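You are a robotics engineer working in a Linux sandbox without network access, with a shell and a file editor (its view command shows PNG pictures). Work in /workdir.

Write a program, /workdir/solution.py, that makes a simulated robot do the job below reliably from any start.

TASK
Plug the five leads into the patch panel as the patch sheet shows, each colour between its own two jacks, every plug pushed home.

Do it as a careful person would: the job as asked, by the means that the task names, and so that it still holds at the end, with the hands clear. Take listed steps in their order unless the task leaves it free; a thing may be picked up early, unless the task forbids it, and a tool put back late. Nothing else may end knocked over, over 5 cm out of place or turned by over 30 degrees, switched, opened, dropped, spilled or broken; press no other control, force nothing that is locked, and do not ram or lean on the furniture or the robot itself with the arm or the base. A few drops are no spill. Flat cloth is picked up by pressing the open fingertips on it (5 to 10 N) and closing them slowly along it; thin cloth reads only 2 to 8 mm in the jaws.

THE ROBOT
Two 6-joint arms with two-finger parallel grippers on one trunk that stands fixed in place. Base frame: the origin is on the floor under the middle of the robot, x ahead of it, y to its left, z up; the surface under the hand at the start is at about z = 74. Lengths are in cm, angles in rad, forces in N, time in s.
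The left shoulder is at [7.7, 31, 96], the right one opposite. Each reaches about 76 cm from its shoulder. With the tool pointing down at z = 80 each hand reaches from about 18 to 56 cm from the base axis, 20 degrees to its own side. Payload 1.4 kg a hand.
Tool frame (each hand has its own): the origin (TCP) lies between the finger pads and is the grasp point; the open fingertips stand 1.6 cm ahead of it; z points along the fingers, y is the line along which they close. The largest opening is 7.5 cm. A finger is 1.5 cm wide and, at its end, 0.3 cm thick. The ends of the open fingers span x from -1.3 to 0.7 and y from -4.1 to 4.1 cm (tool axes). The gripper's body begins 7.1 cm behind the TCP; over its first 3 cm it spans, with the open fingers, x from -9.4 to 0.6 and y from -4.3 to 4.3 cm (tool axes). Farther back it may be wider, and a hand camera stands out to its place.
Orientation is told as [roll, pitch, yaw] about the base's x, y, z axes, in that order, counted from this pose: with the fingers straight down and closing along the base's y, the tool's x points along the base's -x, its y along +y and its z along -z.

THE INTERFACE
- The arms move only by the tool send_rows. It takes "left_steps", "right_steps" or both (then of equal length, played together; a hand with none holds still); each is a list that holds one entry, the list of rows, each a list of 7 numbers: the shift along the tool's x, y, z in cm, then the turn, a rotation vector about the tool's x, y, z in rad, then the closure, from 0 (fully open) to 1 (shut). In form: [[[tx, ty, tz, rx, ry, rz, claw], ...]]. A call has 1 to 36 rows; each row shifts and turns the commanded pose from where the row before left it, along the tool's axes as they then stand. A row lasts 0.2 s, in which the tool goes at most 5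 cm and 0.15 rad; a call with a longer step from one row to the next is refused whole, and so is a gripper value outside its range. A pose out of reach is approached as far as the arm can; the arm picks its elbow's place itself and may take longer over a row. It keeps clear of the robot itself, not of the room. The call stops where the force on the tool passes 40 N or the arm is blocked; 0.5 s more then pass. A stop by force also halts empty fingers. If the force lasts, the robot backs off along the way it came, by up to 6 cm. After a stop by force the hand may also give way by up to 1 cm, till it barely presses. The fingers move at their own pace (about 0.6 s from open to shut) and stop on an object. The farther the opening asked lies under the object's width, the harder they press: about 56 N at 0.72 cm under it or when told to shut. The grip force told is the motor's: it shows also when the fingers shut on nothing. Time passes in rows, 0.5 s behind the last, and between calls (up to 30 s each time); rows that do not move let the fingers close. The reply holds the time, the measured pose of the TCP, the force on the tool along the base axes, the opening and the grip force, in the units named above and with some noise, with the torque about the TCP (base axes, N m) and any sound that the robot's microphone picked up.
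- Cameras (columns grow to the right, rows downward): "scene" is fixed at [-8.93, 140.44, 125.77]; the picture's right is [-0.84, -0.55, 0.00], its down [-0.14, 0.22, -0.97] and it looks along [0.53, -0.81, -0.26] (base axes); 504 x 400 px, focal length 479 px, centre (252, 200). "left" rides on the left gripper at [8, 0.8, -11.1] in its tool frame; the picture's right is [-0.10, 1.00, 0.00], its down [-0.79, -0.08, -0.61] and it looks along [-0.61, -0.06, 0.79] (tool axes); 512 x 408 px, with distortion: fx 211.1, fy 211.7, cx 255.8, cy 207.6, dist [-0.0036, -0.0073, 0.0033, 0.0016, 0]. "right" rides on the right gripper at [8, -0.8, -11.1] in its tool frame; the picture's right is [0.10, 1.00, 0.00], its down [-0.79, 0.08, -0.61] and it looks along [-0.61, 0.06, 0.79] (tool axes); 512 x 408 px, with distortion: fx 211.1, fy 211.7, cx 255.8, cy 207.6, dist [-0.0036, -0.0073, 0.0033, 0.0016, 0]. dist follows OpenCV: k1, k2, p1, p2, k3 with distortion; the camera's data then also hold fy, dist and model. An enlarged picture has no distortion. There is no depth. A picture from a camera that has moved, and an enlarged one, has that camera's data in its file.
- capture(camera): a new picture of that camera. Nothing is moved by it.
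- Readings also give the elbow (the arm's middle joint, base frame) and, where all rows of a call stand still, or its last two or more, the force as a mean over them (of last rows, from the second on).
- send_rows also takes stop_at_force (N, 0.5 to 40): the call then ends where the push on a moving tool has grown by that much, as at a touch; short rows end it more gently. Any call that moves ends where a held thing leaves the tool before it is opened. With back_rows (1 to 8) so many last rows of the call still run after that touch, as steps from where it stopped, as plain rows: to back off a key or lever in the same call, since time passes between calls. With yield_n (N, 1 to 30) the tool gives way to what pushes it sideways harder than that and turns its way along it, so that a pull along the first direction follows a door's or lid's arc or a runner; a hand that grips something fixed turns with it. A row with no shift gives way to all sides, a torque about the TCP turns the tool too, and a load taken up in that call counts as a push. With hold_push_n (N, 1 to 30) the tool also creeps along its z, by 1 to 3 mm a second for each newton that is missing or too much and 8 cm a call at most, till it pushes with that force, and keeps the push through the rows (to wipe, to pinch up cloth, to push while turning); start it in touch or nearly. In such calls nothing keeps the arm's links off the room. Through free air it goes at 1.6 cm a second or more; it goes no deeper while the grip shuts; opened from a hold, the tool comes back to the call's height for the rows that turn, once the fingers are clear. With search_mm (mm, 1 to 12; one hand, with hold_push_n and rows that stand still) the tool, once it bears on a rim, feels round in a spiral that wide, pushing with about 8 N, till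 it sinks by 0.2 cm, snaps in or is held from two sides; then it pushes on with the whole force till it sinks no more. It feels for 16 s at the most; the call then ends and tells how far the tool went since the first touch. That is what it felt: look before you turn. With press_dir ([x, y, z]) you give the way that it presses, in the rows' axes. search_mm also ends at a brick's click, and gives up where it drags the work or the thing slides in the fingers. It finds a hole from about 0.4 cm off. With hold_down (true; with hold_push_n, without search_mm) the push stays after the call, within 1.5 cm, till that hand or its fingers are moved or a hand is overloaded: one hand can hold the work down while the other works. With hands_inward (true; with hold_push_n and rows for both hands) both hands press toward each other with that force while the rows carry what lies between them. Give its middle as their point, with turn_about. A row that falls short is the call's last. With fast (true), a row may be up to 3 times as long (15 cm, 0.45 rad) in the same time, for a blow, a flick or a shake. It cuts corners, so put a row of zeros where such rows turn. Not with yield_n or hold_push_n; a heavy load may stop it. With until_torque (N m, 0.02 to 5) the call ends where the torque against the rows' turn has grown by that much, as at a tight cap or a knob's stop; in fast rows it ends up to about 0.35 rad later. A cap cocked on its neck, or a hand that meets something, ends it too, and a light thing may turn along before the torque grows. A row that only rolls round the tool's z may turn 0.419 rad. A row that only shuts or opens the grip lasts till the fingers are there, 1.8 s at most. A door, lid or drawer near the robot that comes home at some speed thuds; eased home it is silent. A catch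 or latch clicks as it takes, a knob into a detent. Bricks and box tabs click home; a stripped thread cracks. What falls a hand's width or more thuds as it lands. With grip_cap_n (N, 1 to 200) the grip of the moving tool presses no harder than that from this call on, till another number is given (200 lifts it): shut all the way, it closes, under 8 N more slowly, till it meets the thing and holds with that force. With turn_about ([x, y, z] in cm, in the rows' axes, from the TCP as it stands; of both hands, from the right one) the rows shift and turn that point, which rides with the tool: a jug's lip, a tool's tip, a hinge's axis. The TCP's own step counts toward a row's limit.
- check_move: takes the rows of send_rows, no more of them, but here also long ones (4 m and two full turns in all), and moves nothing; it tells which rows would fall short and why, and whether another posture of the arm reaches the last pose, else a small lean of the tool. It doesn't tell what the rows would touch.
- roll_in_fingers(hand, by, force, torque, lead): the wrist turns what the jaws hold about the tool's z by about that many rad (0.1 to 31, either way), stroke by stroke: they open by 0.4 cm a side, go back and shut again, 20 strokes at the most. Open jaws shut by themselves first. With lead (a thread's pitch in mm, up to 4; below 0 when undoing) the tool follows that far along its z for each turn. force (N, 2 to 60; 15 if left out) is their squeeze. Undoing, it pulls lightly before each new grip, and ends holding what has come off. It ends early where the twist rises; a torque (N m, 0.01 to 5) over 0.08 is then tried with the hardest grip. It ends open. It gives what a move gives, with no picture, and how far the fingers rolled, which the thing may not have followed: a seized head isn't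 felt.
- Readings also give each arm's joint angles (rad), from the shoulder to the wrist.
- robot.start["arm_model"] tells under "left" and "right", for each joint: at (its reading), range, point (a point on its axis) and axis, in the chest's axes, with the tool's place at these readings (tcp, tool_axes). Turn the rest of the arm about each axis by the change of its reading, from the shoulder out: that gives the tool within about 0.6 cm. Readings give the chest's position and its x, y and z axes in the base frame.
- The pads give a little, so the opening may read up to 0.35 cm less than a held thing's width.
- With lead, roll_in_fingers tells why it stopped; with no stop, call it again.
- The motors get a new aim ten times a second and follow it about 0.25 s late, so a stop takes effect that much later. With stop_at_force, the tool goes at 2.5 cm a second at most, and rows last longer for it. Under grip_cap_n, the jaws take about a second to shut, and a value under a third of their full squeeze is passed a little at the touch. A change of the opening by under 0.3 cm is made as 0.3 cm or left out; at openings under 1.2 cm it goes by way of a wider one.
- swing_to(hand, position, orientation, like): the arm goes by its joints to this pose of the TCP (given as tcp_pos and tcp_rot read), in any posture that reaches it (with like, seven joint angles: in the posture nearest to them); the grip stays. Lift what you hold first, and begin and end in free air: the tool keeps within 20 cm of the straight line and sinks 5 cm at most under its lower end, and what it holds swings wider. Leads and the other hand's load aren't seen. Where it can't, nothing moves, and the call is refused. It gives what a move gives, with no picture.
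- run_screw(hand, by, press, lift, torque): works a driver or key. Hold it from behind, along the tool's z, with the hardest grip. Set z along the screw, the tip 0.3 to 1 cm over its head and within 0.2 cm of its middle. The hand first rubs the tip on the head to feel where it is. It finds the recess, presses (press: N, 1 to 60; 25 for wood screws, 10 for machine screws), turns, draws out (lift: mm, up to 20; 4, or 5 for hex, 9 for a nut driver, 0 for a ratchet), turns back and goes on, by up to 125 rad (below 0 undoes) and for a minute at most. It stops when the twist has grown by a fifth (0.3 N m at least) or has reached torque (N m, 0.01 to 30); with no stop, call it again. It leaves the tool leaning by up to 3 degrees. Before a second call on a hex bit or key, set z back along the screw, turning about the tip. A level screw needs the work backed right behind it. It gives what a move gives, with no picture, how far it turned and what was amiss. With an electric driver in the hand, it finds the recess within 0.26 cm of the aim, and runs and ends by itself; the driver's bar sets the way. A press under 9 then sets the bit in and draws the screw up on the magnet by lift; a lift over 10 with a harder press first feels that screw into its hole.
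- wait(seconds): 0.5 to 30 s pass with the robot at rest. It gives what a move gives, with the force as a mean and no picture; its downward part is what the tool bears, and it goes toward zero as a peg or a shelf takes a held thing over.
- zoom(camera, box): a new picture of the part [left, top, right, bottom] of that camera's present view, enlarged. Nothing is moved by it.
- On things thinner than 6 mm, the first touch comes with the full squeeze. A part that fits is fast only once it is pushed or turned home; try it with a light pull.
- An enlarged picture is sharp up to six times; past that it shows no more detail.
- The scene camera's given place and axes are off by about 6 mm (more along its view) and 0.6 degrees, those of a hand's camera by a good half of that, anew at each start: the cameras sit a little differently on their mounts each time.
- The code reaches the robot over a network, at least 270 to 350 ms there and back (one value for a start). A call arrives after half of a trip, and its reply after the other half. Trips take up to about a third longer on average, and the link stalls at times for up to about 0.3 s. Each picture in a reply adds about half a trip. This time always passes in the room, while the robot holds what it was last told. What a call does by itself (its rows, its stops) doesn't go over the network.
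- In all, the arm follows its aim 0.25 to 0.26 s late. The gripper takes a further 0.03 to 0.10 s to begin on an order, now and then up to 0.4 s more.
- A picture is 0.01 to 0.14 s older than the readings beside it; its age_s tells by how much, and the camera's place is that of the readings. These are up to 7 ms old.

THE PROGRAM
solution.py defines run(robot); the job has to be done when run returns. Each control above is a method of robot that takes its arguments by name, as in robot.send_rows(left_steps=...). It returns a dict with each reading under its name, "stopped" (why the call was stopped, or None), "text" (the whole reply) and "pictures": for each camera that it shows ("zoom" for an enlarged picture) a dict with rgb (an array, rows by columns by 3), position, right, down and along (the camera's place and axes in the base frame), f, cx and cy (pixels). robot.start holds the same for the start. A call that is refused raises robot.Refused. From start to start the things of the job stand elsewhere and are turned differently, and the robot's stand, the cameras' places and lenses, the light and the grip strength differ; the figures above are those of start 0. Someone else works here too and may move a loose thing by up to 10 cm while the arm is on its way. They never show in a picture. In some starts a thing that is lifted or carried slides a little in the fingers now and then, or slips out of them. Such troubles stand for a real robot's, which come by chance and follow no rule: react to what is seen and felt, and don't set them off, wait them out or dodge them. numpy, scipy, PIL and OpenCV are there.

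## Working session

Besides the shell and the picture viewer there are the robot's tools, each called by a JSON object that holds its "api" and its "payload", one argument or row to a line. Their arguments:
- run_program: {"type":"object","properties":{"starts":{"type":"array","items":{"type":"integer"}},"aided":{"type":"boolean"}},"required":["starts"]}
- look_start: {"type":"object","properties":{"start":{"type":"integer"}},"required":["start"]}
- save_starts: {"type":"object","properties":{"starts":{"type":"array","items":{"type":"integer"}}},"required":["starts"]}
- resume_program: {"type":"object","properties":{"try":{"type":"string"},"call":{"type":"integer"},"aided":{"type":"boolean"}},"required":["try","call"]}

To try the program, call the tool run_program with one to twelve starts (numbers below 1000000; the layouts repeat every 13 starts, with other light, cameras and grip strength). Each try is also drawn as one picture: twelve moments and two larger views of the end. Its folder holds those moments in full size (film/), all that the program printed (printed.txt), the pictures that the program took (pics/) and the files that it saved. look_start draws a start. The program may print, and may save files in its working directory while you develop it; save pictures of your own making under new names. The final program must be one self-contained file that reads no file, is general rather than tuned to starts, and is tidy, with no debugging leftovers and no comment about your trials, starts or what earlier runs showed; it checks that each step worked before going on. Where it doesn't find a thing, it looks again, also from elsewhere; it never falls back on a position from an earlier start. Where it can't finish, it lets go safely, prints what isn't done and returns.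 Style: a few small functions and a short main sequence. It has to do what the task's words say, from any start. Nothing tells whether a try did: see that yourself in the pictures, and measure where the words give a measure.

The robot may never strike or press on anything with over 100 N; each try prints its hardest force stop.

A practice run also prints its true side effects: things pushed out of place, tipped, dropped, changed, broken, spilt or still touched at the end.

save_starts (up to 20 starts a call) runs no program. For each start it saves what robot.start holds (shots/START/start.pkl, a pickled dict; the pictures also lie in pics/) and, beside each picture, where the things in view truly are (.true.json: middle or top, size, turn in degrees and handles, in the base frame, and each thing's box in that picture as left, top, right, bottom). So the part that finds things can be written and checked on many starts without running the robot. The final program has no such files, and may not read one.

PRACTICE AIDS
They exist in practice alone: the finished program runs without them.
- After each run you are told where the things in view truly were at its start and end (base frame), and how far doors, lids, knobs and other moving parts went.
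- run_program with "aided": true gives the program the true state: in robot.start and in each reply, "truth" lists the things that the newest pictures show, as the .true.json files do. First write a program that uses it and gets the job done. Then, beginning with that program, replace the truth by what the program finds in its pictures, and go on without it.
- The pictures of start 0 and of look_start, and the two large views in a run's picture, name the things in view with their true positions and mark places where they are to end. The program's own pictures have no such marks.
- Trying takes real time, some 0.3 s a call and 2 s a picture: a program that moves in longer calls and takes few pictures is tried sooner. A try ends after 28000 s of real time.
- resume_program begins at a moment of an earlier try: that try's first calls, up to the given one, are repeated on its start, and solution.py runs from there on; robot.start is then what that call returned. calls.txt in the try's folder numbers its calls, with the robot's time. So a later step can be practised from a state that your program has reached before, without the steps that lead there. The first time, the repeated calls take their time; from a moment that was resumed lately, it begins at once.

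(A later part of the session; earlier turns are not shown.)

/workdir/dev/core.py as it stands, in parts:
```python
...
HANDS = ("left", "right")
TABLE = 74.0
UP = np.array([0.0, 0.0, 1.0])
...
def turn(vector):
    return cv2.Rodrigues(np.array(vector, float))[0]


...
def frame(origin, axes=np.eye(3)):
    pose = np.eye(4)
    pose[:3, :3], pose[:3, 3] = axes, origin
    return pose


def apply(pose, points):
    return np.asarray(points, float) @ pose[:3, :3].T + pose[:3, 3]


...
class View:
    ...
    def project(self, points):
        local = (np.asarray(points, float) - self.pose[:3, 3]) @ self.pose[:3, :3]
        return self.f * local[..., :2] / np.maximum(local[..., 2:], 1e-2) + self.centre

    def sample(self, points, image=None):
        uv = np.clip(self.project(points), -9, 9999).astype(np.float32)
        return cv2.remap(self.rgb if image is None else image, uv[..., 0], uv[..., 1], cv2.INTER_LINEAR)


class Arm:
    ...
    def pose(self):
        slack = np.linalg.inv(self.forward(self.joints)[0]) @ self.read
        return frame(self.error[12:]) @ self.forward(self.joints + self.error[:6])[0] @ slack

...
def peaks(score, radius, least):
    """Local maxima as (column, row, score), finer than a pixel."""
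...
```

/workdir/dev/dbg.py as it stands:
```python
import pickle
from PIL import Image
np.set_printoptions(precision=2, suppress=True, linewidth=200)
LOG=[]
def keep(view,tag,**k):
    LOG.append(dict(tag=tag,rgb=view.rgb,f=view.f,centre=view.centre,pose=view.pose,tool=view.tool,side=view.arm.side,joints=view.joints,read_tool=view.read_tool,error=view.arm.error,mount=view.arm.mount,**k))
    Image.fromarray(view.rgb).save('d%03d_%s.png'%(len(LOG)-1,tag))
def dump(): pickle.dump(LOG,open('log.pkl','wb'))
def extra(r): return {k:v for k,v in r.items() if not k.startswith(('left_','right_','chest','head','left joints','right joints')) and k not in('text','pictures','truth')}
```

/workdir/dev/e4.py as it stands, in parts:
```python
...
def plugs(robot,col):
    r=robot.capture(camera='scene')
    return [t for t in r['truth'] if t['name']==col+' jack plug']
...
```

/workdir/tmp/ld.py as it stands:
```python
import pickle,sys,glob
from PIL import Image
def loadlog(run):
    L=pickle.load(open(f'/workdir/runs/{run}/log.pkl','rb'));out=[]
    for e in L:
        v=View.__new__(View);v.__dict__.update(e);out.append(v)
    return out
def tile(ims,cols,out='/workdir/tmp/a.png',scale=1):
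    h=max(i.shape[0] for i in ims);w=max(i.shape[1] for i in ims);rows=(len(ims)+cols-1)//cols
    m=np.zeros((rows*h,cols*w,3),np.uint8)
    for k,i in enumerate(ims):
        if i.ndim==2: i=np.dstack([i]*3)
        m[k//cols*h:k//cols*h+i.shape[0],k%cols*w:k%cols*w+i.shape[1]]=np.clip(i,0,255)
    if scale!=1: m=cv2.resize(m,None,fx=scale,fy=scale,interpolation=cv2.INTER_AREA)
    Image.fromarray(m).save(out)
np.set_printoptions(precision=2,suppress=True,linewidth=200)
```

View /workdir/tmp/a.png

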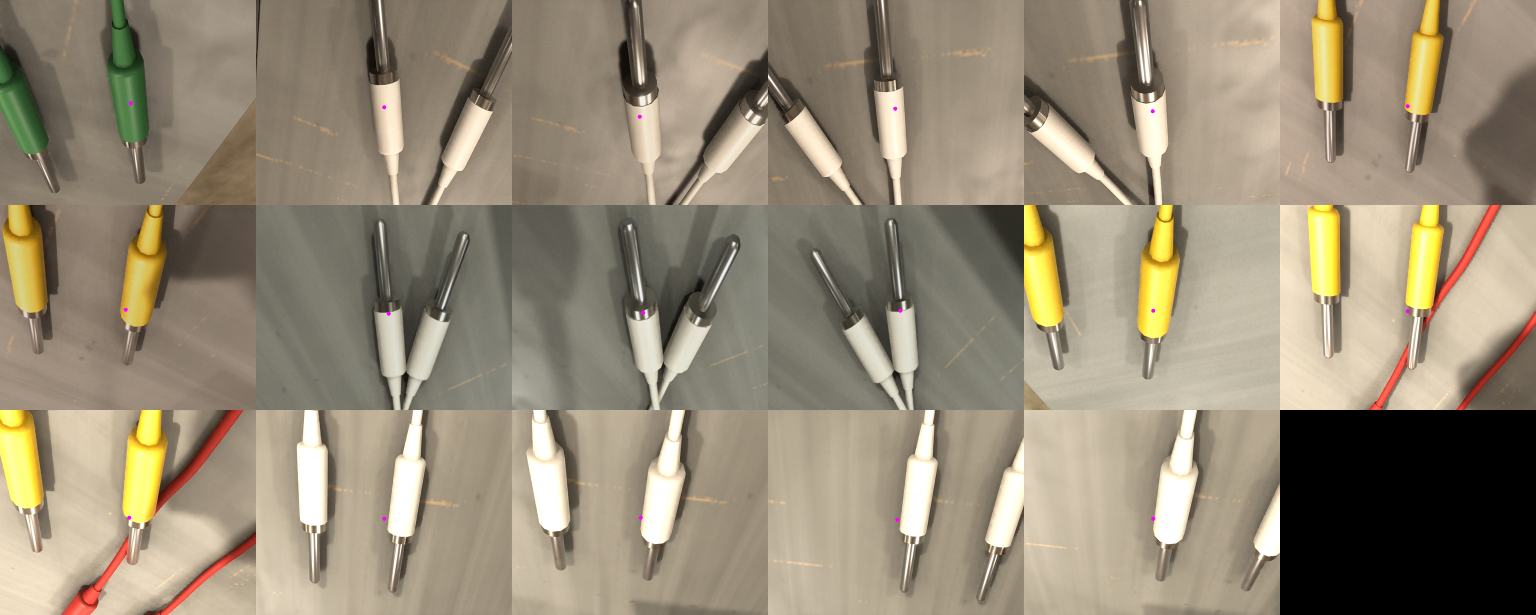

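```bash
cd /workdir
cat > dev/see.py <<'EOF'


HUES = {"red": 0, "yellow": 50, "green": 130, "blue": 215}
COLOURS = [*HUES, "white"]
RADIUS, HALF_BODY, COLLAR, TIP = 0.75, 1.6, 2.0, 5.0


def likeness(rgb, grey, colour):
    """How much each pixel looks like a lead of this colour; a lead stands out by about 0.3."""
    balanced = (rgb / (grey / grey.mean())).astype(np.float32) + 4
    if colour == "white":
        return np.log(balanced.min(-1))
    hue, saturation, value = np.moveaxis(cv2.cvtColor(balanced, cv2.COLOR_RGB2HSV), -1, 0)
    off = np.abs((hue - HUES[colour] + 180) % 360 - 180) / (18 if colour in ("red", "yellow") else 35)
    return np.minimum(saturation, 0.6) * np.clip(1.8 - off, 0, 1) * np.clip(value / 40, 0, 1)


def plug_pose(plug):
    """A plug is [x, y, z, yaw, rise] of its body's middle; its frame's x points to its tip."""
    return frame(plug[:3], turn(UP * plug[3]) @ turn([0, -plug[4], 0]))


def plug_of(pose):
    return np.r_[pose[:3, 3], np.arctan2(pose[1, 0], pose[0, 0]), np.arcsin(pose[2, 0])]


def outline(plugs, eye):
    """Points on the outline of these plugs' coloured part as seen from eye, and their outward directions."""
    def unit(vectors):
        return vectors / np.linalg.norm(vectors, axis=-1, keepdims=True)

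    yaw, rise = plugs[:, 3], plugs[:, 4]
    axis = np.stack([np.cos(yaw) * np.cos(rise), np.sin(yaw) * np.cos(rise), np.sin(rise)], -1)
    sight = eye - plugs[:, :3]
    ahead = (sight * axis).sum(1, keepdims=True)
    near = unit(sight - ahead * axis)
    side, onward = np.cross(axis, near), unit(np.cross(np.cross(sight, axis), sight))
    rim = RADIUS / np.linalg.norm(sight - ahead * axis, axis=1, keepdims=True)
    rear = np.where(ahead < -HALF_BODY, -near, near)
    points, normals = [], []
    for s in (-1, 1):
        for t, r in [(t, RADIUS) for t in np.linspace(-1.3, 1.4, 7)] + [(-2.2, 0.37), (-2.6, 0.32)]:
            points.append(t * axis + r * (s * np.sqrt(np.maximum(1 - rim ** 2, 0)) * side + rim * near))
            normals.append(s * side)
        for a in (0.12, 0.4, 0.7, 1.0):
            points.append(HALF_BODY * axis + RADIUS * (np.cos(a) * near + s * np.sin(a) * side))
            normals.append(unit(onward + 0.5 * s * np.sin(a) * side))
        for a in (0.85, 1.0, 1.15):
            points.append(-(HALF_BODY - 0.04) * axis + 0.69 * (np.cos(a) * rear + s * np.sin(a) * side))
            normals.append(unit(0.7 * s * side - onward))
    return plugs[:, None, :3] + np.stack(points, 1), np.stack(normals, 1)


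def fit_plug(views, colour, guess, spread):
    """The plug near guess whose outline best suits the pictures, and how well (0 to 1).

    spread is the doubt along, across and above the plug and of its yaw and rise.
    """
    images = [cv2.GaussianBlur(likeness(v.rgb, v.arm.grey, colour), (0, 0), 0.7) for v in views]
    pixel = max(np.linalg.norm(v.pose[:3, 3] - guess[:3]) / v.f for v in views)
    basis = np.diag(np.array(spread, float))
    basis[:3, :3] = basis[:3, :3] @ turn(UP * guess[3]).T

    def quality(steps, band):
        total = 0
        for view, image in zip(views, images):
            points, normals = outline(guess + steps @ basis, view.pose[:3, 3])
            inner, outer = (view.sample(points + s * band * normals, image) for s in (-1, 1))
            total = total + np.tanh((inner - outer) / 0.2).mean(1)
        return total / len(views)

    random, mean, cover = np.random.default_rng(0), np.zeros(5), np.eye(5)
    for band in np.geomspace(0.4, max(0.03, 1.2 * pixel), 14):
        steps = random.multivariate_normal(mean, cover, 600)
        best = steps[np.argsort(0.004 * (steps ** 2).sum(1) - quality(steps, band))[:50]]
        mean, cover = best.mean(0), 0.4 * cover + 1.1 * np.cov(best.T)
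    return guess + mean @ basis, quality(mean[None], max(0.12, 1.6 * pixel))[0]


def hidden_by_panel(eye, points, panel):
    """Which points lie in or behind the panel or the sheet's stand, seen from eye."""
    inverse = np.linalg.inv(panel)
    start, sight = apply(inverse, eye), (points - eye) @ inverse[:3, :3].T + 1e-9
    hidden = np.zeros(points.shape[:-1], bool)
    for low, high in (PANEL_BOX, SHEET_BOX):
        a, b = (low - start) / sight, (high - start) / sight
        hidden |= np.minimum(a, b).max(-1) < np.minimum(np.maximum(a, b).min(-1), 1)
    return hidden


PANEL_BOX = np.array([[-0.3, -24.4, -1], [10.2, 24.4, 11.3]])
SHEET_BOX = np.array([[15.0, -23.0, -1], [40.0, 23.0, 38.0]])
CELL = 0.2


def table_grid(middle, reach, height):
    steps = np.arange(-reach, reach, CELL)
    return np.stack(np.broadcast_arrays(middle[0] + steps[None], middle[1] + steps[:, None], TABLE + height), -1)


def in_sight(view, points, panel):
    eye, uv = view.pose[:3, 3], view.project(points)
    steep = eye[2] - points[..., 2] > 0.45 * np.linalg.norm(points - eye, axis=-1)
    inside = (uv > 1).all(-1) & (uv < np.array(view.rgb.shape[1::-1]) - 2).all(-1)
    return steep & inside & ~hidden_by_panel(eye, points, panel)


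def top_view(view, grid, panel, colour):
    """A map over grid of how surely a lead of this colour lies there (0 to 1)."""
    seen = in_sight(view, grid, panel)
    rgb = view.sample(grid)
    image = likeness(rgb, view.arm.grey, colour)
    if colour == "white":
        ground = cv2.morphologyEx(cv2.GaussianBlur(image, (0, 0), 1), cv2.MORPH_CLOSE, np.ones((5, 5)))
        ground = cv2.morphologyEx(ground, cv2.MORPH_OPEN, cv2.getStructuringElement(cv2.MORPH_ELLIPSE, (19, 19)))
        return seen * np.clip((image - ground - 0.06) / 0.14, 0, 1)
    return seen * np.clip((image - 0.15) / 0.17, 0, 1)


def plug_stencil(yaw):
    """Weights that respond to a plug's coloured part lying at this yaw, on the map."""
    y, x = np.mgrid[-22:23, -22:23] * CELL
    along, across = x * np.cos(yaw) + y * np.sin(yaw), np.abs(y * np.cos(yaw) - x * np.sin(yaw))
    parts = [(1.0, (np.abs(along) < 1.5) & (across < 0.7)), (0.3, (along < -1.9) & (along > -3.6) & (across < 0.25)),
             (-0.6, (np.abs(along) < 2.2) & (across > 1.2) & (across < 1.7)), (-0.4, (along > 2.3) & (along < 4) & (across < 0.8))]
    return sum(weight * part / part.sum() for weight, part in parts).astype(np.float32)


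def spot_plugs(view, colour, panel, middle=None, reach=42):
    """The plugs of this colour that lie on the table in a picture, each with its quality."""
    grid = table_grid(view.tool[:3, 3] if middle is None else middle, reach, RADIUS)
    image = top_view(view, grid, panel, colour).astype(np.float32)
    yaws = np.linspace(-np.pi, np.pi, 24, endpoint=False)
    scores = np.array([cv2.filter2D(image, -1, plug_stencil(yaw), borderType=cv2.BORDER_CONSTANT) for yaw in yaws])
    found = []
    for column, row, _ in sorted(peaks(scores.max(0), 4, 0.5), key=lambda p: -p[2])[:6]:
        row, column = round(row), round(column)
        yaw = yaws[scores[:, row, column].argmax()]
        plug, quality = max((fit_plug([view], colour, np.r_[grid[row, column], yaw + flip, 0], [0.6, 0.3, 0.05, 0.2, 0.03])
                             for flip in (0, np.pi)), key=lambda fit: fit[1])
        if all(np.linalg.norm(plug[:2] - other[:2]) > 1.3 for other, _ in found):
            found.append((plug, quality))
    return found
EOF
cat > tmp/t12.py <<'EOF'
exec(open('dev/core.py').read());exec(open('dev/see.py').read());exec(open('tmp/ld.py').read())
import time
class A: pass
ims=[]
for run in sys.argv[1:]:
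    L=loadlog(run);T=L[-1].T
    for h in HANDS:
        a=A();a.grey=np.median([v for v in L if v.tag=='tips' and v.side==h][0].rgb[:200].reshape(-1,3),0)
        for v in L[:-1]:
            if v.side==h: v.arm=a
    for v in L:
        if v.tag=='survey' and v.ok or v.tag=='close':
            t0=time.time();s='';im=v.rgb.copy()
            for col in COLOURS if v.tag=='survey' else [v.t['name'].split()[0]]:
                for p,q in spot_plugs(v,col,v.panel,*(() if v.tag=='survey' else (v.t['centre'],8))):
                    c=apply(plug_pose(p),[1.1,0,0]);tt=[t for t in T if t['name'].startswith(col)];t=min(tt,key=lambda t:np.linalg.norm(c-t['centre']))
                    d=c-t['centre'];dy=(np.degrees(p[3])-t['yaw'])%180-90
                    s+=f' {col[0]} {q:.2f} '+(f'({d[0]:.1f},{d[1]:.1f},{dy:.0f})' if np.linalg.norm(d)<2.5 else f'FALSE({c[0]:.0f},{c[1]:.0f})')
                    cv2.line(im,*[tuple(int(k) for k in u) for u in v.project(apply(plug_pose(p),[[0,0,0],[5,0,0]]))],(255,0,255))
            print(run[-3:],v.tag,v.side[0],'%.1fs'%(time.time()-t0),s)
            if v.tag=='survey': ims.append(im)
tile(ims[:12],4,scale=.75)
EOF
python3 tmp/t12.py 007_start2 007_start6 007_start8 007_start10
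```

```text
rt2 survey l 4.0s  r 0.99 (-1.1,0.1,0) r 0.76 FALSE(34,-21) y 0.78 FALSE(48,-1) y 0.74 FALSE(47,2) y 0.88 FALSE(47,-13) y 0.75 FALSE(48,6) y 0.74 FALSE(48,10) y 0.74 FALSE(48,18) g 0.85 (-0.7,-0.6,-0) g 0.84 (-0.8,-0.6,0) b 0.98 (-0.4,0.1,1) b 0.97 (-0.4,-0.1,-1) b 0.54 FALSE(27,36) b 0.54 FALSE(27,30) b 0.47 FALSE(30,32) b 0.44 FALSE(32,32) w 1.00 (-0.8,0.1,3) w 0.84 FALSE(43,-22) w 1.00 (-0.7,0.1,2) w 0.92 FALSE(36,-23) w 0.51 FALSE(52,44) w 0.58 FALSE(26,-1)
rt2 survey r 3.7s  r 0.98 (-0.8,0.2,-1) r 0.98 (-0.9,0.2,-1) r 0.57 FALSE(29,-21) r 0.57 FALSE(29,-26) y 0.96 (-1.1,0.2,-0) y 0.55 FALSE(39,-48) y 0.62 FALSE(46,-44) y 0.62 FALSE(45,-45) y 0.55 FALSE(43,-47) y 0.66 FALSE(37,-46) w 0.89 FALSE(76,-61) w 0.52 FALSE(42,-24) w 0.58 FALSE(55,-36) w 0.96 FALSE(77,-63) w 0.75 FALSE(78,-66)
rt2 close l 0.4s  g 0.97 (-0.3,-0.2,-1) g 0.54 (-0.4,-0.1,0)
rt2 close l 0.3s  b 0.99 (-0.3,0.2,-0) b 0.99 (-0.2,0.2,-0)
rt2 close l 0.3s  b 0.98 (-0.2,0.1,-1) b 0.73 (-0.3,0.0,-2)
rt2 close r 0.4s  r 0.87 (-0.7,0.1,0) r 0.88 FALSE(40,-26)
rt2 close r 0.4s  r 0.93 (-0.7,0.0,-0) r 0.64 (-0.6,0.1,-14)
rt2 close r 0.3s  y 0.93 (-0.8,-0.2,-0) y 0.64 FALSE(56,-38)
rt2 close r 0.8s  w 0.45 FALSE(28,18) w 0.96 (-0.5,0.2,-0) w 0.99 (-0.5,0.3,-1) w 0.46 FALSE(25,15) w 0.32 FALSE(25,15) w 0.48 FALSE(30,9)
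rt2 close r 0.8s  w 0.97 (-0.6,0.4,-0) w 0.54 (-0.9,1.9,-12) w 0.75 (-0.4,0.3,-1) w 0.50 FALSE(27,7) w 0.38 FALSE(21,13) w 0.57 FALSE(30,9)
rt2 close r 0.8s  w 0.98 (-0.4,0.2,-0) w 0.35 FALSE(25,16) w 0.45 FALSE(27,16) w 0.71 (0.8,-1.4,-0) w 0.55 (-2.0,1.3,13)
rt6 survey l 3.8s  r 0.99 (-0.6,0.3,-1) r 0.99 (-0.6,0.3,-1) r 0.80 FALSE(34,-21) y 0.80 FALSE(48,6) g 0.95 (0.0,0.1,1) g 0.96 (0.0,0.0,0) g 0.46 FALSE(42,54) g 0.47 FALSE(32,49) g 0.46 FALSE(39,52) b 0.98 (-0.1,0.3,-1) b 0.98 (-0.2,0.2,-1) b 0.57 FALSE(28,37) b 0.55 FALSE(28,42) b 0.49 FALSE(32,34) b 0.49 FALSE(31,41) w 0.99 (-0.4,0.4,1) w 0.57 FALSE(50,55) w 0.87 FALSE(38,-18) w 0.75 FALSE(30,51) w 0.53 FALSE(43,32)
rt6 survey r 3.2s  r 0.99 (-0.6,0.3,-1) r 0.98 (-0.6,0.2,-1) r 0.72 FALSE(33,-21) r 0.57 FALSE(29,-28) y 0.93 (-0.8,0.3,-2) y 0.90 (-1.0,0.6,5) y 0.19 FALSE(83,-67) y 0.52 FALSE(77,-68) y 0.65 FALSE(63,-69) y 0.59 FALSE(29,-37) w 0.73 FALSE(27,-13) w 0.75 FALSE(26,-5) w 0.74 FALSE(33,-20) w 0.91 FALSE(39,-17) w 0.96 FALSE(84,-62) w 0.74 FALSE(34,-13)
rt6 close l 0.4s  g 0.97 (0.7,0.3,-1) g 0.72 (0.8,0.2,-2)
rt6 close l 0.3s  b 0.99 (0.2,0.4,-1) b 0.99 (0.2,0.3,-1)
rt6 close l 0.3s  b 0.99 (0.2,0.4,-1) b 0.80 (0.2,0.5,-2)
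rt6 close l 0.8s  w 0.47 FALSE(28,11) w 0.98 (-0.2,0.6,-0) w 0.96 (-0.1,0.7,-0) w 0.59 FALSE(30,4)
rt6 close l 0.8s  w 0.42 FALSE(20,9) w 0.97 (-0.1,0.9,-6) w 0.54 FALSE(29,4) w 0.38 FALSE(27,9) w 0.54 (0.3,1.1,-13)
rt6 close l 0.8s  w 0.99 (-0.3,0.5,-0) w 1.00 (-0.3,0.6,-1) w 0.42 FALSE(25,11) w 0.58 FALSE(28,3)
rt6 close l 0.9s  w 0.91 (-0.1,0.6,-1) w 0.43 FALSE(33,10) w 0.88 (-0.1,0.6,-0) w 0.57 FALSE(26,12) w 0.35 FALSE(35,1) w 0.37 (-1.3,-1.7,-50)
rt6 close r 0.6s  y 0.97 (-0.6,0.4,-0) y 0.89 (-0.6,0.4,-1)
rt6 close r 0.6s  y 0.99 (-0.5,0.3,-0) y 0.90 (-0.6,0.3,-1)
rt8 survey l 3.8s  y 0.48 FALSE(61,82) y 0.75 FALSE(56,79) y 0.48 FALSE(77,80) y 0.38 FALSE(63,82) y 0.33 FALSE(71,81) y 0.29 FALSE(66,82) g 0.87 (-0.8,-0.5,0) b 0.97 (-0.6,-0.3,1) b 0.97 (-0.6,-0.2,1) b 0.55 FALSE(30,42) b 0.49 FALSE(37,40) b 0.54 FALSE(44,41) w 0.60 FALSE(82,81) w 0.77 FALSE(64,27) w 0.73 FALSE(48,37) w 0.85 FALSE(81,78) w 0.56 FALSE(30,25)
rt8 survey l 4.2s  r 0.99 (-0.1,-0.3,2) r 0.99 (-0.2,-0.2,2) r 0.58 FALSE(28,-8) r 0.58 FALSE(24,-4) r 0.50 FALSE(27,-14) r 0.55 FALSE(30,-9) y 0.89 FALSE(48,-18) y 0.81 FALSE(48,-13) y 0.78 FALSE(48,-13) y 0.89 FALSE(48,22) g 0.94 (-0.9,-0.9,1) g 0.93 (-0.9,-0.8,2) b 0.97 (-0.7,-0.5,-2) b 0.96 (-0.6,-0.4,-1) b 0.49 FALSE(38,44) b 0.54 FALSE(44,41) b 0.65 FALSE(30,42) b 0.48 FALSE(35,44) w 0.78 FALSE(29,44) w 0.74 FALSE(55,34) w 0.76 FALSE(53,35) w 0.59 FALSE(31,-11) w 0.74 FALSE(43,39)
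rt8 close l 0.4s  g 0.91 (-0.3,-0.4,0) g 0.57 (-0.4,-0.4,1)
rt8 close l 0.6s  b 0.99 (-0.4,-0.3,0) b 0.99 (-0.3,-0.2,-1)
rt8 close l 0.9s  w 0.29 FALSE(43,13) w 0.32 FALSE(39,16) w 1.00 (-0.1,-0.2,0) w 0.92 (-0.1,-0.2,1) w 0.51 FALSE(36,9)
rt8 close l 0.9s  w 0.48 FALSE(29,11) w 0.28 FALSE(42,13) w 0.33 FALSE(42,15) w 0.39 FALSE(40,14) w 0.98 (-0.1,-0.2,0) w 0.37 (-2.0,1.5,-28)
rt8 close l 0.9s  w 0.45 FALSE(38,18) w 0.33 FALSE(38,18) w 0.29 FALSE(37,17) w 0.99 (-0.2,-0.2,1) w 0.96 (-0.2,-0.2,-0) w 0.34 FALSE(43,12)
rt8 close r 0.4s  r 0.99 (0.1,-0.3,-0) r 0.96 (0.3,-0.3,-0)
rt8 close r 0.4s  r 0.99 (0.0,-0.2,0) r 0.59 (0.2,-0.2,-1)
rt8 close r 0.4s  y 0.99 (0.2,-0.0,0) y 0.74 (0.3,0.1,-1)
t10 survey l 3.8s  y 0.68 FALSE(56,79) y 0.42 FALSE(59,81) y 0.49 FALSE(77,80) y 0.50 FALSE(74,79) y 0.53 FALSE(82,80) y 0.29 FALSE(65,81) g 0.85 (-1.2,-0.3,-0) b 0.97 (-1.0,-0.3,0) b 0.97 (-0.9,-0.2,0) b 0.56 FALSE(27,32) b 0.49 FALSE(31,28) b 0.49 FALSE(27,26) w 0.59 FALSE(79,81) w 0.49 FALSE(56,48) w 0.40 FALSE(37,34) w 0.86 FALSE(76,81)
t10 survey l 3.1s  y 0.84 FALSE(47,23) y 0.77 FALSE(47,16) y 0.76 FALSE(47,6) y 0.77 FALSE(47,12) y 0.77 FALSE(47,16) g 0.89 (-1.3,-0.6,-1) g 0.89 (-1.5,-0.7,-0) b 0.98 (-0.9,-0.1,-1) b 0.97 (-1.0,-0.2,-0) b 0.55 FALSE(26,32) b 0.55 FALSE(26,26) b 0.46 FALSE(32,28) w 1.00 (-0.9,-0.0,-0) w 1.00 (-1.0,-0.1,1) w 0.71 FALSE(58,46) w 0.52 FALSE(37,33) w 0.67 FALSE(52,47) w 0.46 FALSE(33,33)
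t10 survey r 3.1s  r 0.98 (-1.4,-0.0,-2) r 0.98 (-1.5,0.1,-1) r 0.50 FALSE(37,-31) r 0.58 FALSE(48,-35) r 0.55 FALSE(42,-31) y 0.89 (-1.2,0.1,-2) y 0.89 (-1.6,0.5,4) y 0.17 FALSE(82,-72) y 0.29 FALSE(76,-74) y 0.74 FALSE(30,-50) y 0.49 FALSE(63,-72) w 0.85 FALSE(84,-69) w 0.68 FALSE(27,-22) w 0.49 FALSE(41,-10) w 0.50 FALSE(36,-18) w 0.97 (-0.9,-0.2,-5) w 0.38 FALSE(41,-18)
t10 survey r 4.0s  r 0.98 (-1.5,0.5,0) r 0.98 (-1.5,0.4,-0) r 0.68 FALSE(49,-35) r 0.48 FALSE(41,-35) r 0.49 FALSE(39,-36) r 0.49 FALSE(40,-31) y 0.98 (-1.6,0.5,2) y 0.98 (-1.6,0.7,3) y 0.66 FALSE(40,-46) y 0.61 FALSE(36,-43) y 0.86 FALSE(47,-18) b 0.98 (-1.0,-0.1,-3) b 0.98 (-1.1,-0.1,-3) b 0.52 FALSE(23,25) b 0.50 FALSE(29,27) b 0.49 FALSE(32,29) w 0.99 (-1.2,0.2,2) w 0.96 (-1.1,0.2,1) w 0.68 FALSE(57,-27) w 0.82 FALSE(44,-36) w 0.73 FALSE(37,33) w 0.74 FALSE(28,28)
t10 close l 0.4s  g 0.97 (-0.9,-0.1,-0) g 0.60 (-0.9,-0.0,-1)
t10 close l 0.5s  b 0.99 (-0.9,-0.2,1) b 0.93 (-0.8,-0.1,0)
t10 close l 0.5s  b 0.99 (-0.8,-0.1,0) b 0.68 (-0.8,-0.2,-1)
t10 close r 0.3s  y 0.89 (-1.0,0.1,0) y 0.81 (-1.0,0.1,0)
t10 close r 0.4s  y 0.94 (-1.0,-0.1,1) y 0.72 (-1.0,-0.1,-1)
t10 close r 0.9s  w 0.99 (-1.0,-0.0,1) w 0.99 (-1.0,-0.0,1) w 0.44 FALSE(36,10) w 0.33 (1.4,1.9,-0) w 0.38 FALSE(27,9) w 0.46 FALSE(31,10)
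t10 close r 0.8s  w 0.98 (-0.8,0.1,0) w 0.94 (-0.8,0.1,0) w 0.28 (0.5,0.7,-13) w 0.39 FALSE(22,10) w 0.42 FALSE(33,1) w 0.32 FALSE(26,-0)
t10 close r 0.7s  w 0.96 (-0.9,-0.0,1) w 0.78 (-0.9,-0.0,-0) w 0.58 FALSE(26,8) w 0.50 FALSE(41,10) w 0.36 FALSE(32,9)
t10 close r 0.8s  w 0.97 (-0.8,0.1,0) w 0.54 FALSE(27,10) w 0.39 FALSE(38,1) w 0.46 FALSE(27,8) w 0.37 FALSE(31,-0) w 0.28 FALSE(39,4)
t10 close r 0.4s  r 0.90 (-1.1,-0.2,-0) r 0.59 (-1.1,-0.3,3)
```

```bash
cd /workdir; cat dev/core.py
```

```text
import cv2
import numpy as np
from scipy.optimize import least_squares
from scipy.spatial.transform import Rotation

HANDS = ("left", "right")
TABLE = 74.0
UP = np.array([0.0, 0.0, 1.0])
JOINTS = [0, 1, 3, 4, 5, 6]
JACKS = np.array([[0, 19.25 - 7 * i, 7.0] for i in range(6)] + [[0, 15.75 - 7 * i, 3.6] for i in range(6)])
FINGERTIP = np.array([0.55, 0.0, 1.55])
OPEN_TIPS = FINGERTIP + [[0, -3.9, 0], [0, 3.9, 0]]


def turn(vector):
    return cv2.Rodrigues(np.array(vector, float))[0]


def turn_of(matrix):
    return Rotation.from_matrix(matrix).as_rotvec()


def frame(origin, axes=np.eye(3)):
    pose = np.eye(4)
    pose[:3, :3], pose[:3, 3] = axes, origin
    return pose


def apply(pose, points):
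    return np.asarray(points, float) @ pose[:3, :3].T + pose[:3, 3]


def wrap(angle):
    return (angle + np.pi) % (2 * np.pi) - np.pi


def heading(yaw):
    return np.array([np.cos(yaw), np.sin(yaw), 0.0])


def tool_axes(roll, pitch, yaw):
    return Rotation.from_euler("xyz", [roll, pitch, yaw]).as_matrix() @ np.diag([-1.0, 1.0, -1.0])


def tool_pose(spot):
    """A spot is [x, y, z, roll, pitch, yaw] of the TCP."""
    return frame(spot[:3], tool_axes(*spot[3:]))


def spot_of(pose):
    return np.r_[pose[:3, 3], Rotation.from_matrix(pose[:3, :3] @ np.diag([-1.0, 1.0, -1.0])).as_euler("xyz")]


def camera_pose(picture):
    axes = np.array([picture["right"], picture["down"], picture["along"]]).T
    return frame(picture["position"], Rotation.from_matrix(axes).as_matrix())


class View:
    """An undistorted picture with the pose of its camera."""

    def __init__(self, picture, arm):
        self.rgb, self.arm, self.joints = picture["rgb"], arm, arm.joints
        self.f, self.centre = picture["f"], np.array([picture["cx"], picture["cy"]]) - 0.5
        self.read_tool = camera_pose(picture) @ np.linalg.inv(arm.mount)
        self.slack = np.linalg.inv(arm.forward(self.joints)[0]) @ self.read_tool
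        self.place(arm.error)

    def place(self, error):
        self.tool = frame(error[12:]) @ self.arm.forward(self.joints + error[:6])[0] @ self.slack
        self.pose = self.tool @ self.arm.mount @ frame(error[6:9], turn(error[9:12]))

    def project(self, points):
        local = (np.asarray(points, float) - self.pose[:3, 3]) @ self.pose[:3, :3]
        return self.f * local[..., :2] / np.maximum(local[..., 2:], 1e-2) + self.centre

    def sample(self, points, image=None):
        uv = np.clip(self.project(points), -9, 9999).astype(np.float32)
        return cv2.remap(self.rgb if image is None else image, uv[..., 0], uv[..., 1], cv2.INTER_LINEAR)


class Arm:
    """One arm: its kinematics, the errors of its joints and camera, and its moves in true coordinates."""

    def __init__(self, robot, side):
        self.robot, self.side, self.sign = robot, side, 1 if side == "left" else -1
        model = robot.start["arm_model"][side]
        chest = frame(robot.start["chest position"], np.array(robot.start["chest axes"]).T)
        self.zero, self.limits = np.array(model["at"])[JOINTS], np.array(model["range"])[JOINTS]
        self.points = apply(chest, np.array(model["point"])[JOINTS])
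        self.axes = np.array(model["axis"])[JOINTS] @ chest[:3, :3].T
        self.axes /= np.linalg.norm(self.axes, axis=1)[:, None]
        self.home = chest @ frame(model["tcp"], Rotation.from_matrix(np.array(model["tool_axes"]).T).as_matrix())
        self.error, self.opening = np.zeros(15), 7.5
        self.note(robot.start)
        self.command = self.read
        self.mount = np.linalg.inv(self.read) @ camera_pose(robot.start["pictures"][side])
        self.lens = robot.start["pictures"][side]

    def note(self, reply):
        self.reply = reply
        self.read = tool_pose(np.r_[reply[self.side + "_tcp_pos"], reply[self.side + "_tcp_rot"]])
        self.joints = np.array(reply[self.side + "_joint angles"])[JOINTS]
        self.width = reply[self.side + "_gripper_width"]
        self.force = np.array(reply[self.side + "_force"])

    def forward(self, joints):
        pose, axes, points = np.eye(4), [], []
        for axis, point, angle in zip(self.axes, self.points, joints - self.zero):
            axes.append(pose[:3, :3] @ axis)
            points.append(pose[:3, :3] @ point + pose[:3, 3])
            step = turn(axis * angle)
            pose = pose @ frame(point - step @ point, step)
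        return pose @ self.home, np.array(axes), np.array(points)

    def solve(self, pose, joints=None, margin=0.03):
        """The joint readings that put the true tool at this pose, or None."""
        joints = self.joints if joints is None else joints
        for _ in range(30):
            now, axes, points = self.forward(joints + self.error[:6])
            miss = np.r_[pose[:3, 3] - self.error[12:] - now[:3, 3], 20 * cv2.Rodrigues(pose[:3, :3] @ now[:3, :3].T)[0].ravel()]
            if np.linalg.norm(miss) < 0.01:
                return joints
            jacobian = np.vstack([np.cross(axes, now[:3, 3] - points).T, 20 * axes.T])
            step = np.linalg.solve(jacobian.T @ jacobian + 0.3 * np.eye(6), jacobian.T @ miss)
            joints = joints + step / max(1, np.abs(step).max() / 0.5)
            joints = np.clip(joints, self.limits[:, 0] + margin, self.limits[:, 1] - margin)
        return None

    def pose(self):
        slack = np.linalg.inv(self.forward(self.joints)[0]) @ self.read
        return frame(self.error[12:]) @ self.forward(self.joints + self.error[:6])[0] @ slack

    def spot(self):
        return spot_of(self.pose())

    def trace(self, spots, start=None, step=3.5):
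        """Poses to command along straight legs through these spots, or None if one is out of reach."""
        here, joints, poses = self.spot() if start is None else start, self.joints, []
        for spot in spots:
            leg = np.array(spot, float) - here
            count = int(max(np.linalg.norm(leg[:3]) / step, np.linalg.norm(leg[3:]) / 0.11)) + 1
            for i in range(count):
                joints = self.solve(tool_pose(here + leg * (i + 1) / count), joints)
                if joints is None:
                    return None
                poses.append(self.forward(joints)[0])
            here = here + leg
        return poses

    def rows(self, poses):
        rows, last = [], self.command
        for pose in poses:
            step = np.linalg.inv(last) @ pose
            spin = turn_of(step[:3, :3])
            count = int(max(np.linalg.norm(step[:3, 3]) / 4.9, np.linalg.norm(spin) / 0.145)) + 1
            for i in range(count):
                shift = turn(-spin * i / count) @ step[:3, 3] / count
                rows.append([float(v) for v in (*shift, *spin / count, 1 - self.opening / 7.5)])
            last = pose
        return rows

    def send(self, poses, **options):
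        """Command these poses; False if the arm was stopped or fell short."""
        rows = self.rows(poses)
        for first in range(0, len(rows), 36):
            self.note(self.robot.send_rows(**{self.side + "_steps": [rows[first:first + 36]]}, **options))
            if self.reply["stopped"] or "out of reach" in self.reply["text"] or "now the measured" in self.reply["text"]:
                self.command = self.read
                return False
        self.command = poses[-1]
        return True

    def move(self, *spots, step=3.5, **options):
        poses = self.trace(spots, step=step)
        return poses is not None and self.send(poses, **options)

    def settle(self, pose, tolerance=0.07, tries=5):
        """Work off what friction leaves between the tool and this pose."""
        for _ in range(tries):
            step = np.linalg.inv(self.pose()) @ pose
            spin = turn_of(step[:3, :3])
            if np.linalg.norm(step[:3, 3]) < tolerance and np.linalg.norm(spin) < 0.02:
                return True
            self.send([self.command @ frame(step[:3, 3], turn(spin))])
        return False

    def grip(self, opening):
        self.opening = opening
        self.send([self.command] * 2)

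    def look(self, points=None, margin=0):
        """A picture of the whole view, or enlarged round these points."""
        height, width = self.lens["rgb"].shape[:2]
        box = [0, 0, width, height]
        if points is not None:
            pose = self.pose() @ self.mount @ frame(self.error[6:9], turn(self.error[9:12]))
            local = apply(np.linalg.inv(pose), np.atleast_2d(points))
            uv = self.lens["f"] * local[:, :2] / np.maximum(local[:, 2:], 1) + [self.lens["cx"], self.lens["cy"]]
            half = np.clip((np.ptp(uv, axis=0) / 2 + margin) / [width, height], 1 / 12, 0.5).max() * np.array([width, height])
            middle = np.clip((uv.min(0) + uv.max(0)) / 2, half, [width, height] - half)
            box = [*middle - half, *middle + half]
        reply = self.robot.zoom(camera=self.side, box=[int(round(v)) for v in box])
        return View(reply["pictures"]["zoom"], self)


def peaks(score, radius, least):
    """Local maxima as (column, row, score), finer than a pixel."""
    found = []
    tops = (score == cv2.dilate(score, np.ones((2 * radius + 1,) * 2))) & (score > least)
    for y, x in zip(*np.nonzero(tops[1:-1, 1:-1])):
        row, column = score[y + 1, x:x + 3], score[y:y + 3, x + 1]
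        shift = [(v[2] - v[0]) / (2 * (2 * v[1] - v[0] - v[2]) + 1e-9) for v in (row, column)]
        found.append([x + 1 + shift[0], y + 1 + shift[1], row[1]])
    return np.array(found).reshape(-1, 3)


def ring_places(view, panel, reach=(34, 14), cell=0.1, least=0.75):
    """Places (y, z) on the panel's plane where the picture shows a jack's ring."""
    ys, zs = np.arange(-reach[0], reach[0], cell), 5.3 + np.arange(-reach[1], reach[1], cell)
    grid = np.stack(np.broadcast_arrays(0.0, ys[None], zs[:, None]), -1)
    blue = view.sample(apply(panel, grid))[..., 2].astype(np.float32)
    half = round(1.4 / cell)
    radius = np.hypot(*np.mgrid[-half:half + 1, -half:half + 1]) * cell
    ring = cv2.GaussianBlur(((radius < 1.0) & (radius > 0.35)).astype(np.float32), (0, 0), 0.12 / cell)
    found = peaks(cv2.matchTemplate(blue, ring, cv2.TM_CCOEFF_NORMED), half // 2, least)
    return (found[:, :2] + half) * cell + [ys[0], zs[0]]


def match_pattern(pattern, places, scales=(0.75, 1.3), shift=99.0):
    """Pairs (pattern index, place index) of the best fit of the jacks' pattern among these places."""
    best, best_score = [], 0
    model, seen = pattern @ [1, 1j], places @ [1, 1j]
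    full = np.c_[pattern, np.ones(len(pattern))]
    for a, b in np.ndindex(len(seen), len(seen)):
        ratio = (seen[a] - seen[b]) / (model[0] - model[1])
        if not scales[0] < abs(ratio) < scales[1] or abs(np.angle(ratio)) > 0.25:
            continue
        for i in range(len(model)):
            guess = seen[a] + ratio * (model - model[i])
            for gate in (1.2, 1.0, 0.8):
                gaps = np.abs(guess[:, None] - seen)
                hit = np.flatnonzero(gaps.min(1) < gate * abs(ratio))
                if np.linalg.matrix_rank(full[hit]) == 3 and len(hit) > 3:
                    guess = full @ np.linalg.lstsq(full[hit], seen[gaps[hit].argmin(1)], rcond=None)[0]
            moved = abs((guess - model)[hit].mean()) if len(hit) else np.inf
            score = len(hit) - 0.01 * moved
            if moved < shift and score > best_score:
                best, best_score = list(zip(hit, gaps[hit].argmin(1))), score
    return best


def sight_jacks(view, panel, shift):
    """The jacks seen in a picture, as indices and pixels."""
    places = ring_places(view, panel)
    pairs = np.array(match_pattern(JACKS[:, 1:], places, shift=shift), int).reshape(-1, 2)
    return pairs[:, 0], view.project(apply(panel, np.insert(places[pairs[:, 1]], 0, 0, axis=1)))


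def panel_frame(x, y, yaw):
    return frame([x, y, TABLE], turn(UP * yaw))


def sight_fingertips(view):
    """The pixels of the two open fingertips, dark against the table, or None."""
    value, pixels = cv2.GaussianBlur(view.rgb.max(2), (0, 0), 1).astype(float), []
    reach = int(0.075 * view.f)
    for u, v in view.project(apply(view.tool, OPEN_TIPS)).astype(int):
        left, top = max(u - reach, 0), max(v - reach, 0)
        patch = value[top:v + 2 * reach, left:u + reach]
        dark, light = np.percentile(patch, 8), np.percentile(patch[:reach], 25)
        _, labels = cv2.connectedComponents((patch < dark + 0.45 * (light - dark)).astype(np.uint8))
        rows, columns = np.nonzero(labels == np.bincount(labels[-1], labels[-1] > 0).argmax())
        if light < 1.4 * dark or rows.min() < 2:
            return None
        pixels.append([left + columns[rows < rows.min() + 0.006 * view.f].mean(), top + rows.min() - 0.5])
    return np.array(pixels)


def calibrate(arms, sightings, panel):
    """Fit both arms' errors and the panel's pose to sightings of the jacks and of the fingertips."""
    spread = np.tile(np.r_[0.03, 0.02, 0.015, 0.04, 0.04, 0.04, [0.35] * 3, [0.006] * 3, [0.5] * 3], 2)

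    def misses(values):
        jacks, out = apply(panel_frame(*values[30:]), JACKS), [values[:30] / spread]
        for view, indices, pixels in sightings:
            view.place(values[:15] if view.arm is arms[0] else values[15:30])
            points = apply(view.tool, OPEN_TIPS) if indices is None else jacks[indices]
            out.append((view.project(points) - pixels).ravel() / view.f / 0.002)
            out.append((view.tool[:3, 3] - view.read_tool[:3, 3]) / 1.2)
        return np.concatenate(out)

    first = np.r_[arms[0].error, arms[1].error, panel[:2, 3], np.arctan2(panel[1, 0], panel[0, 0])]
    fit = least_squares(misses, first, loss="soft_l1", x_scale=np.r_[spread, 1, 1, 0.03], max_nfev=25)
    arms[0].error, arms[1].error = fit.x[:15], fit.x[15:30]
    return panel_frame(*fit.x[30:])
```

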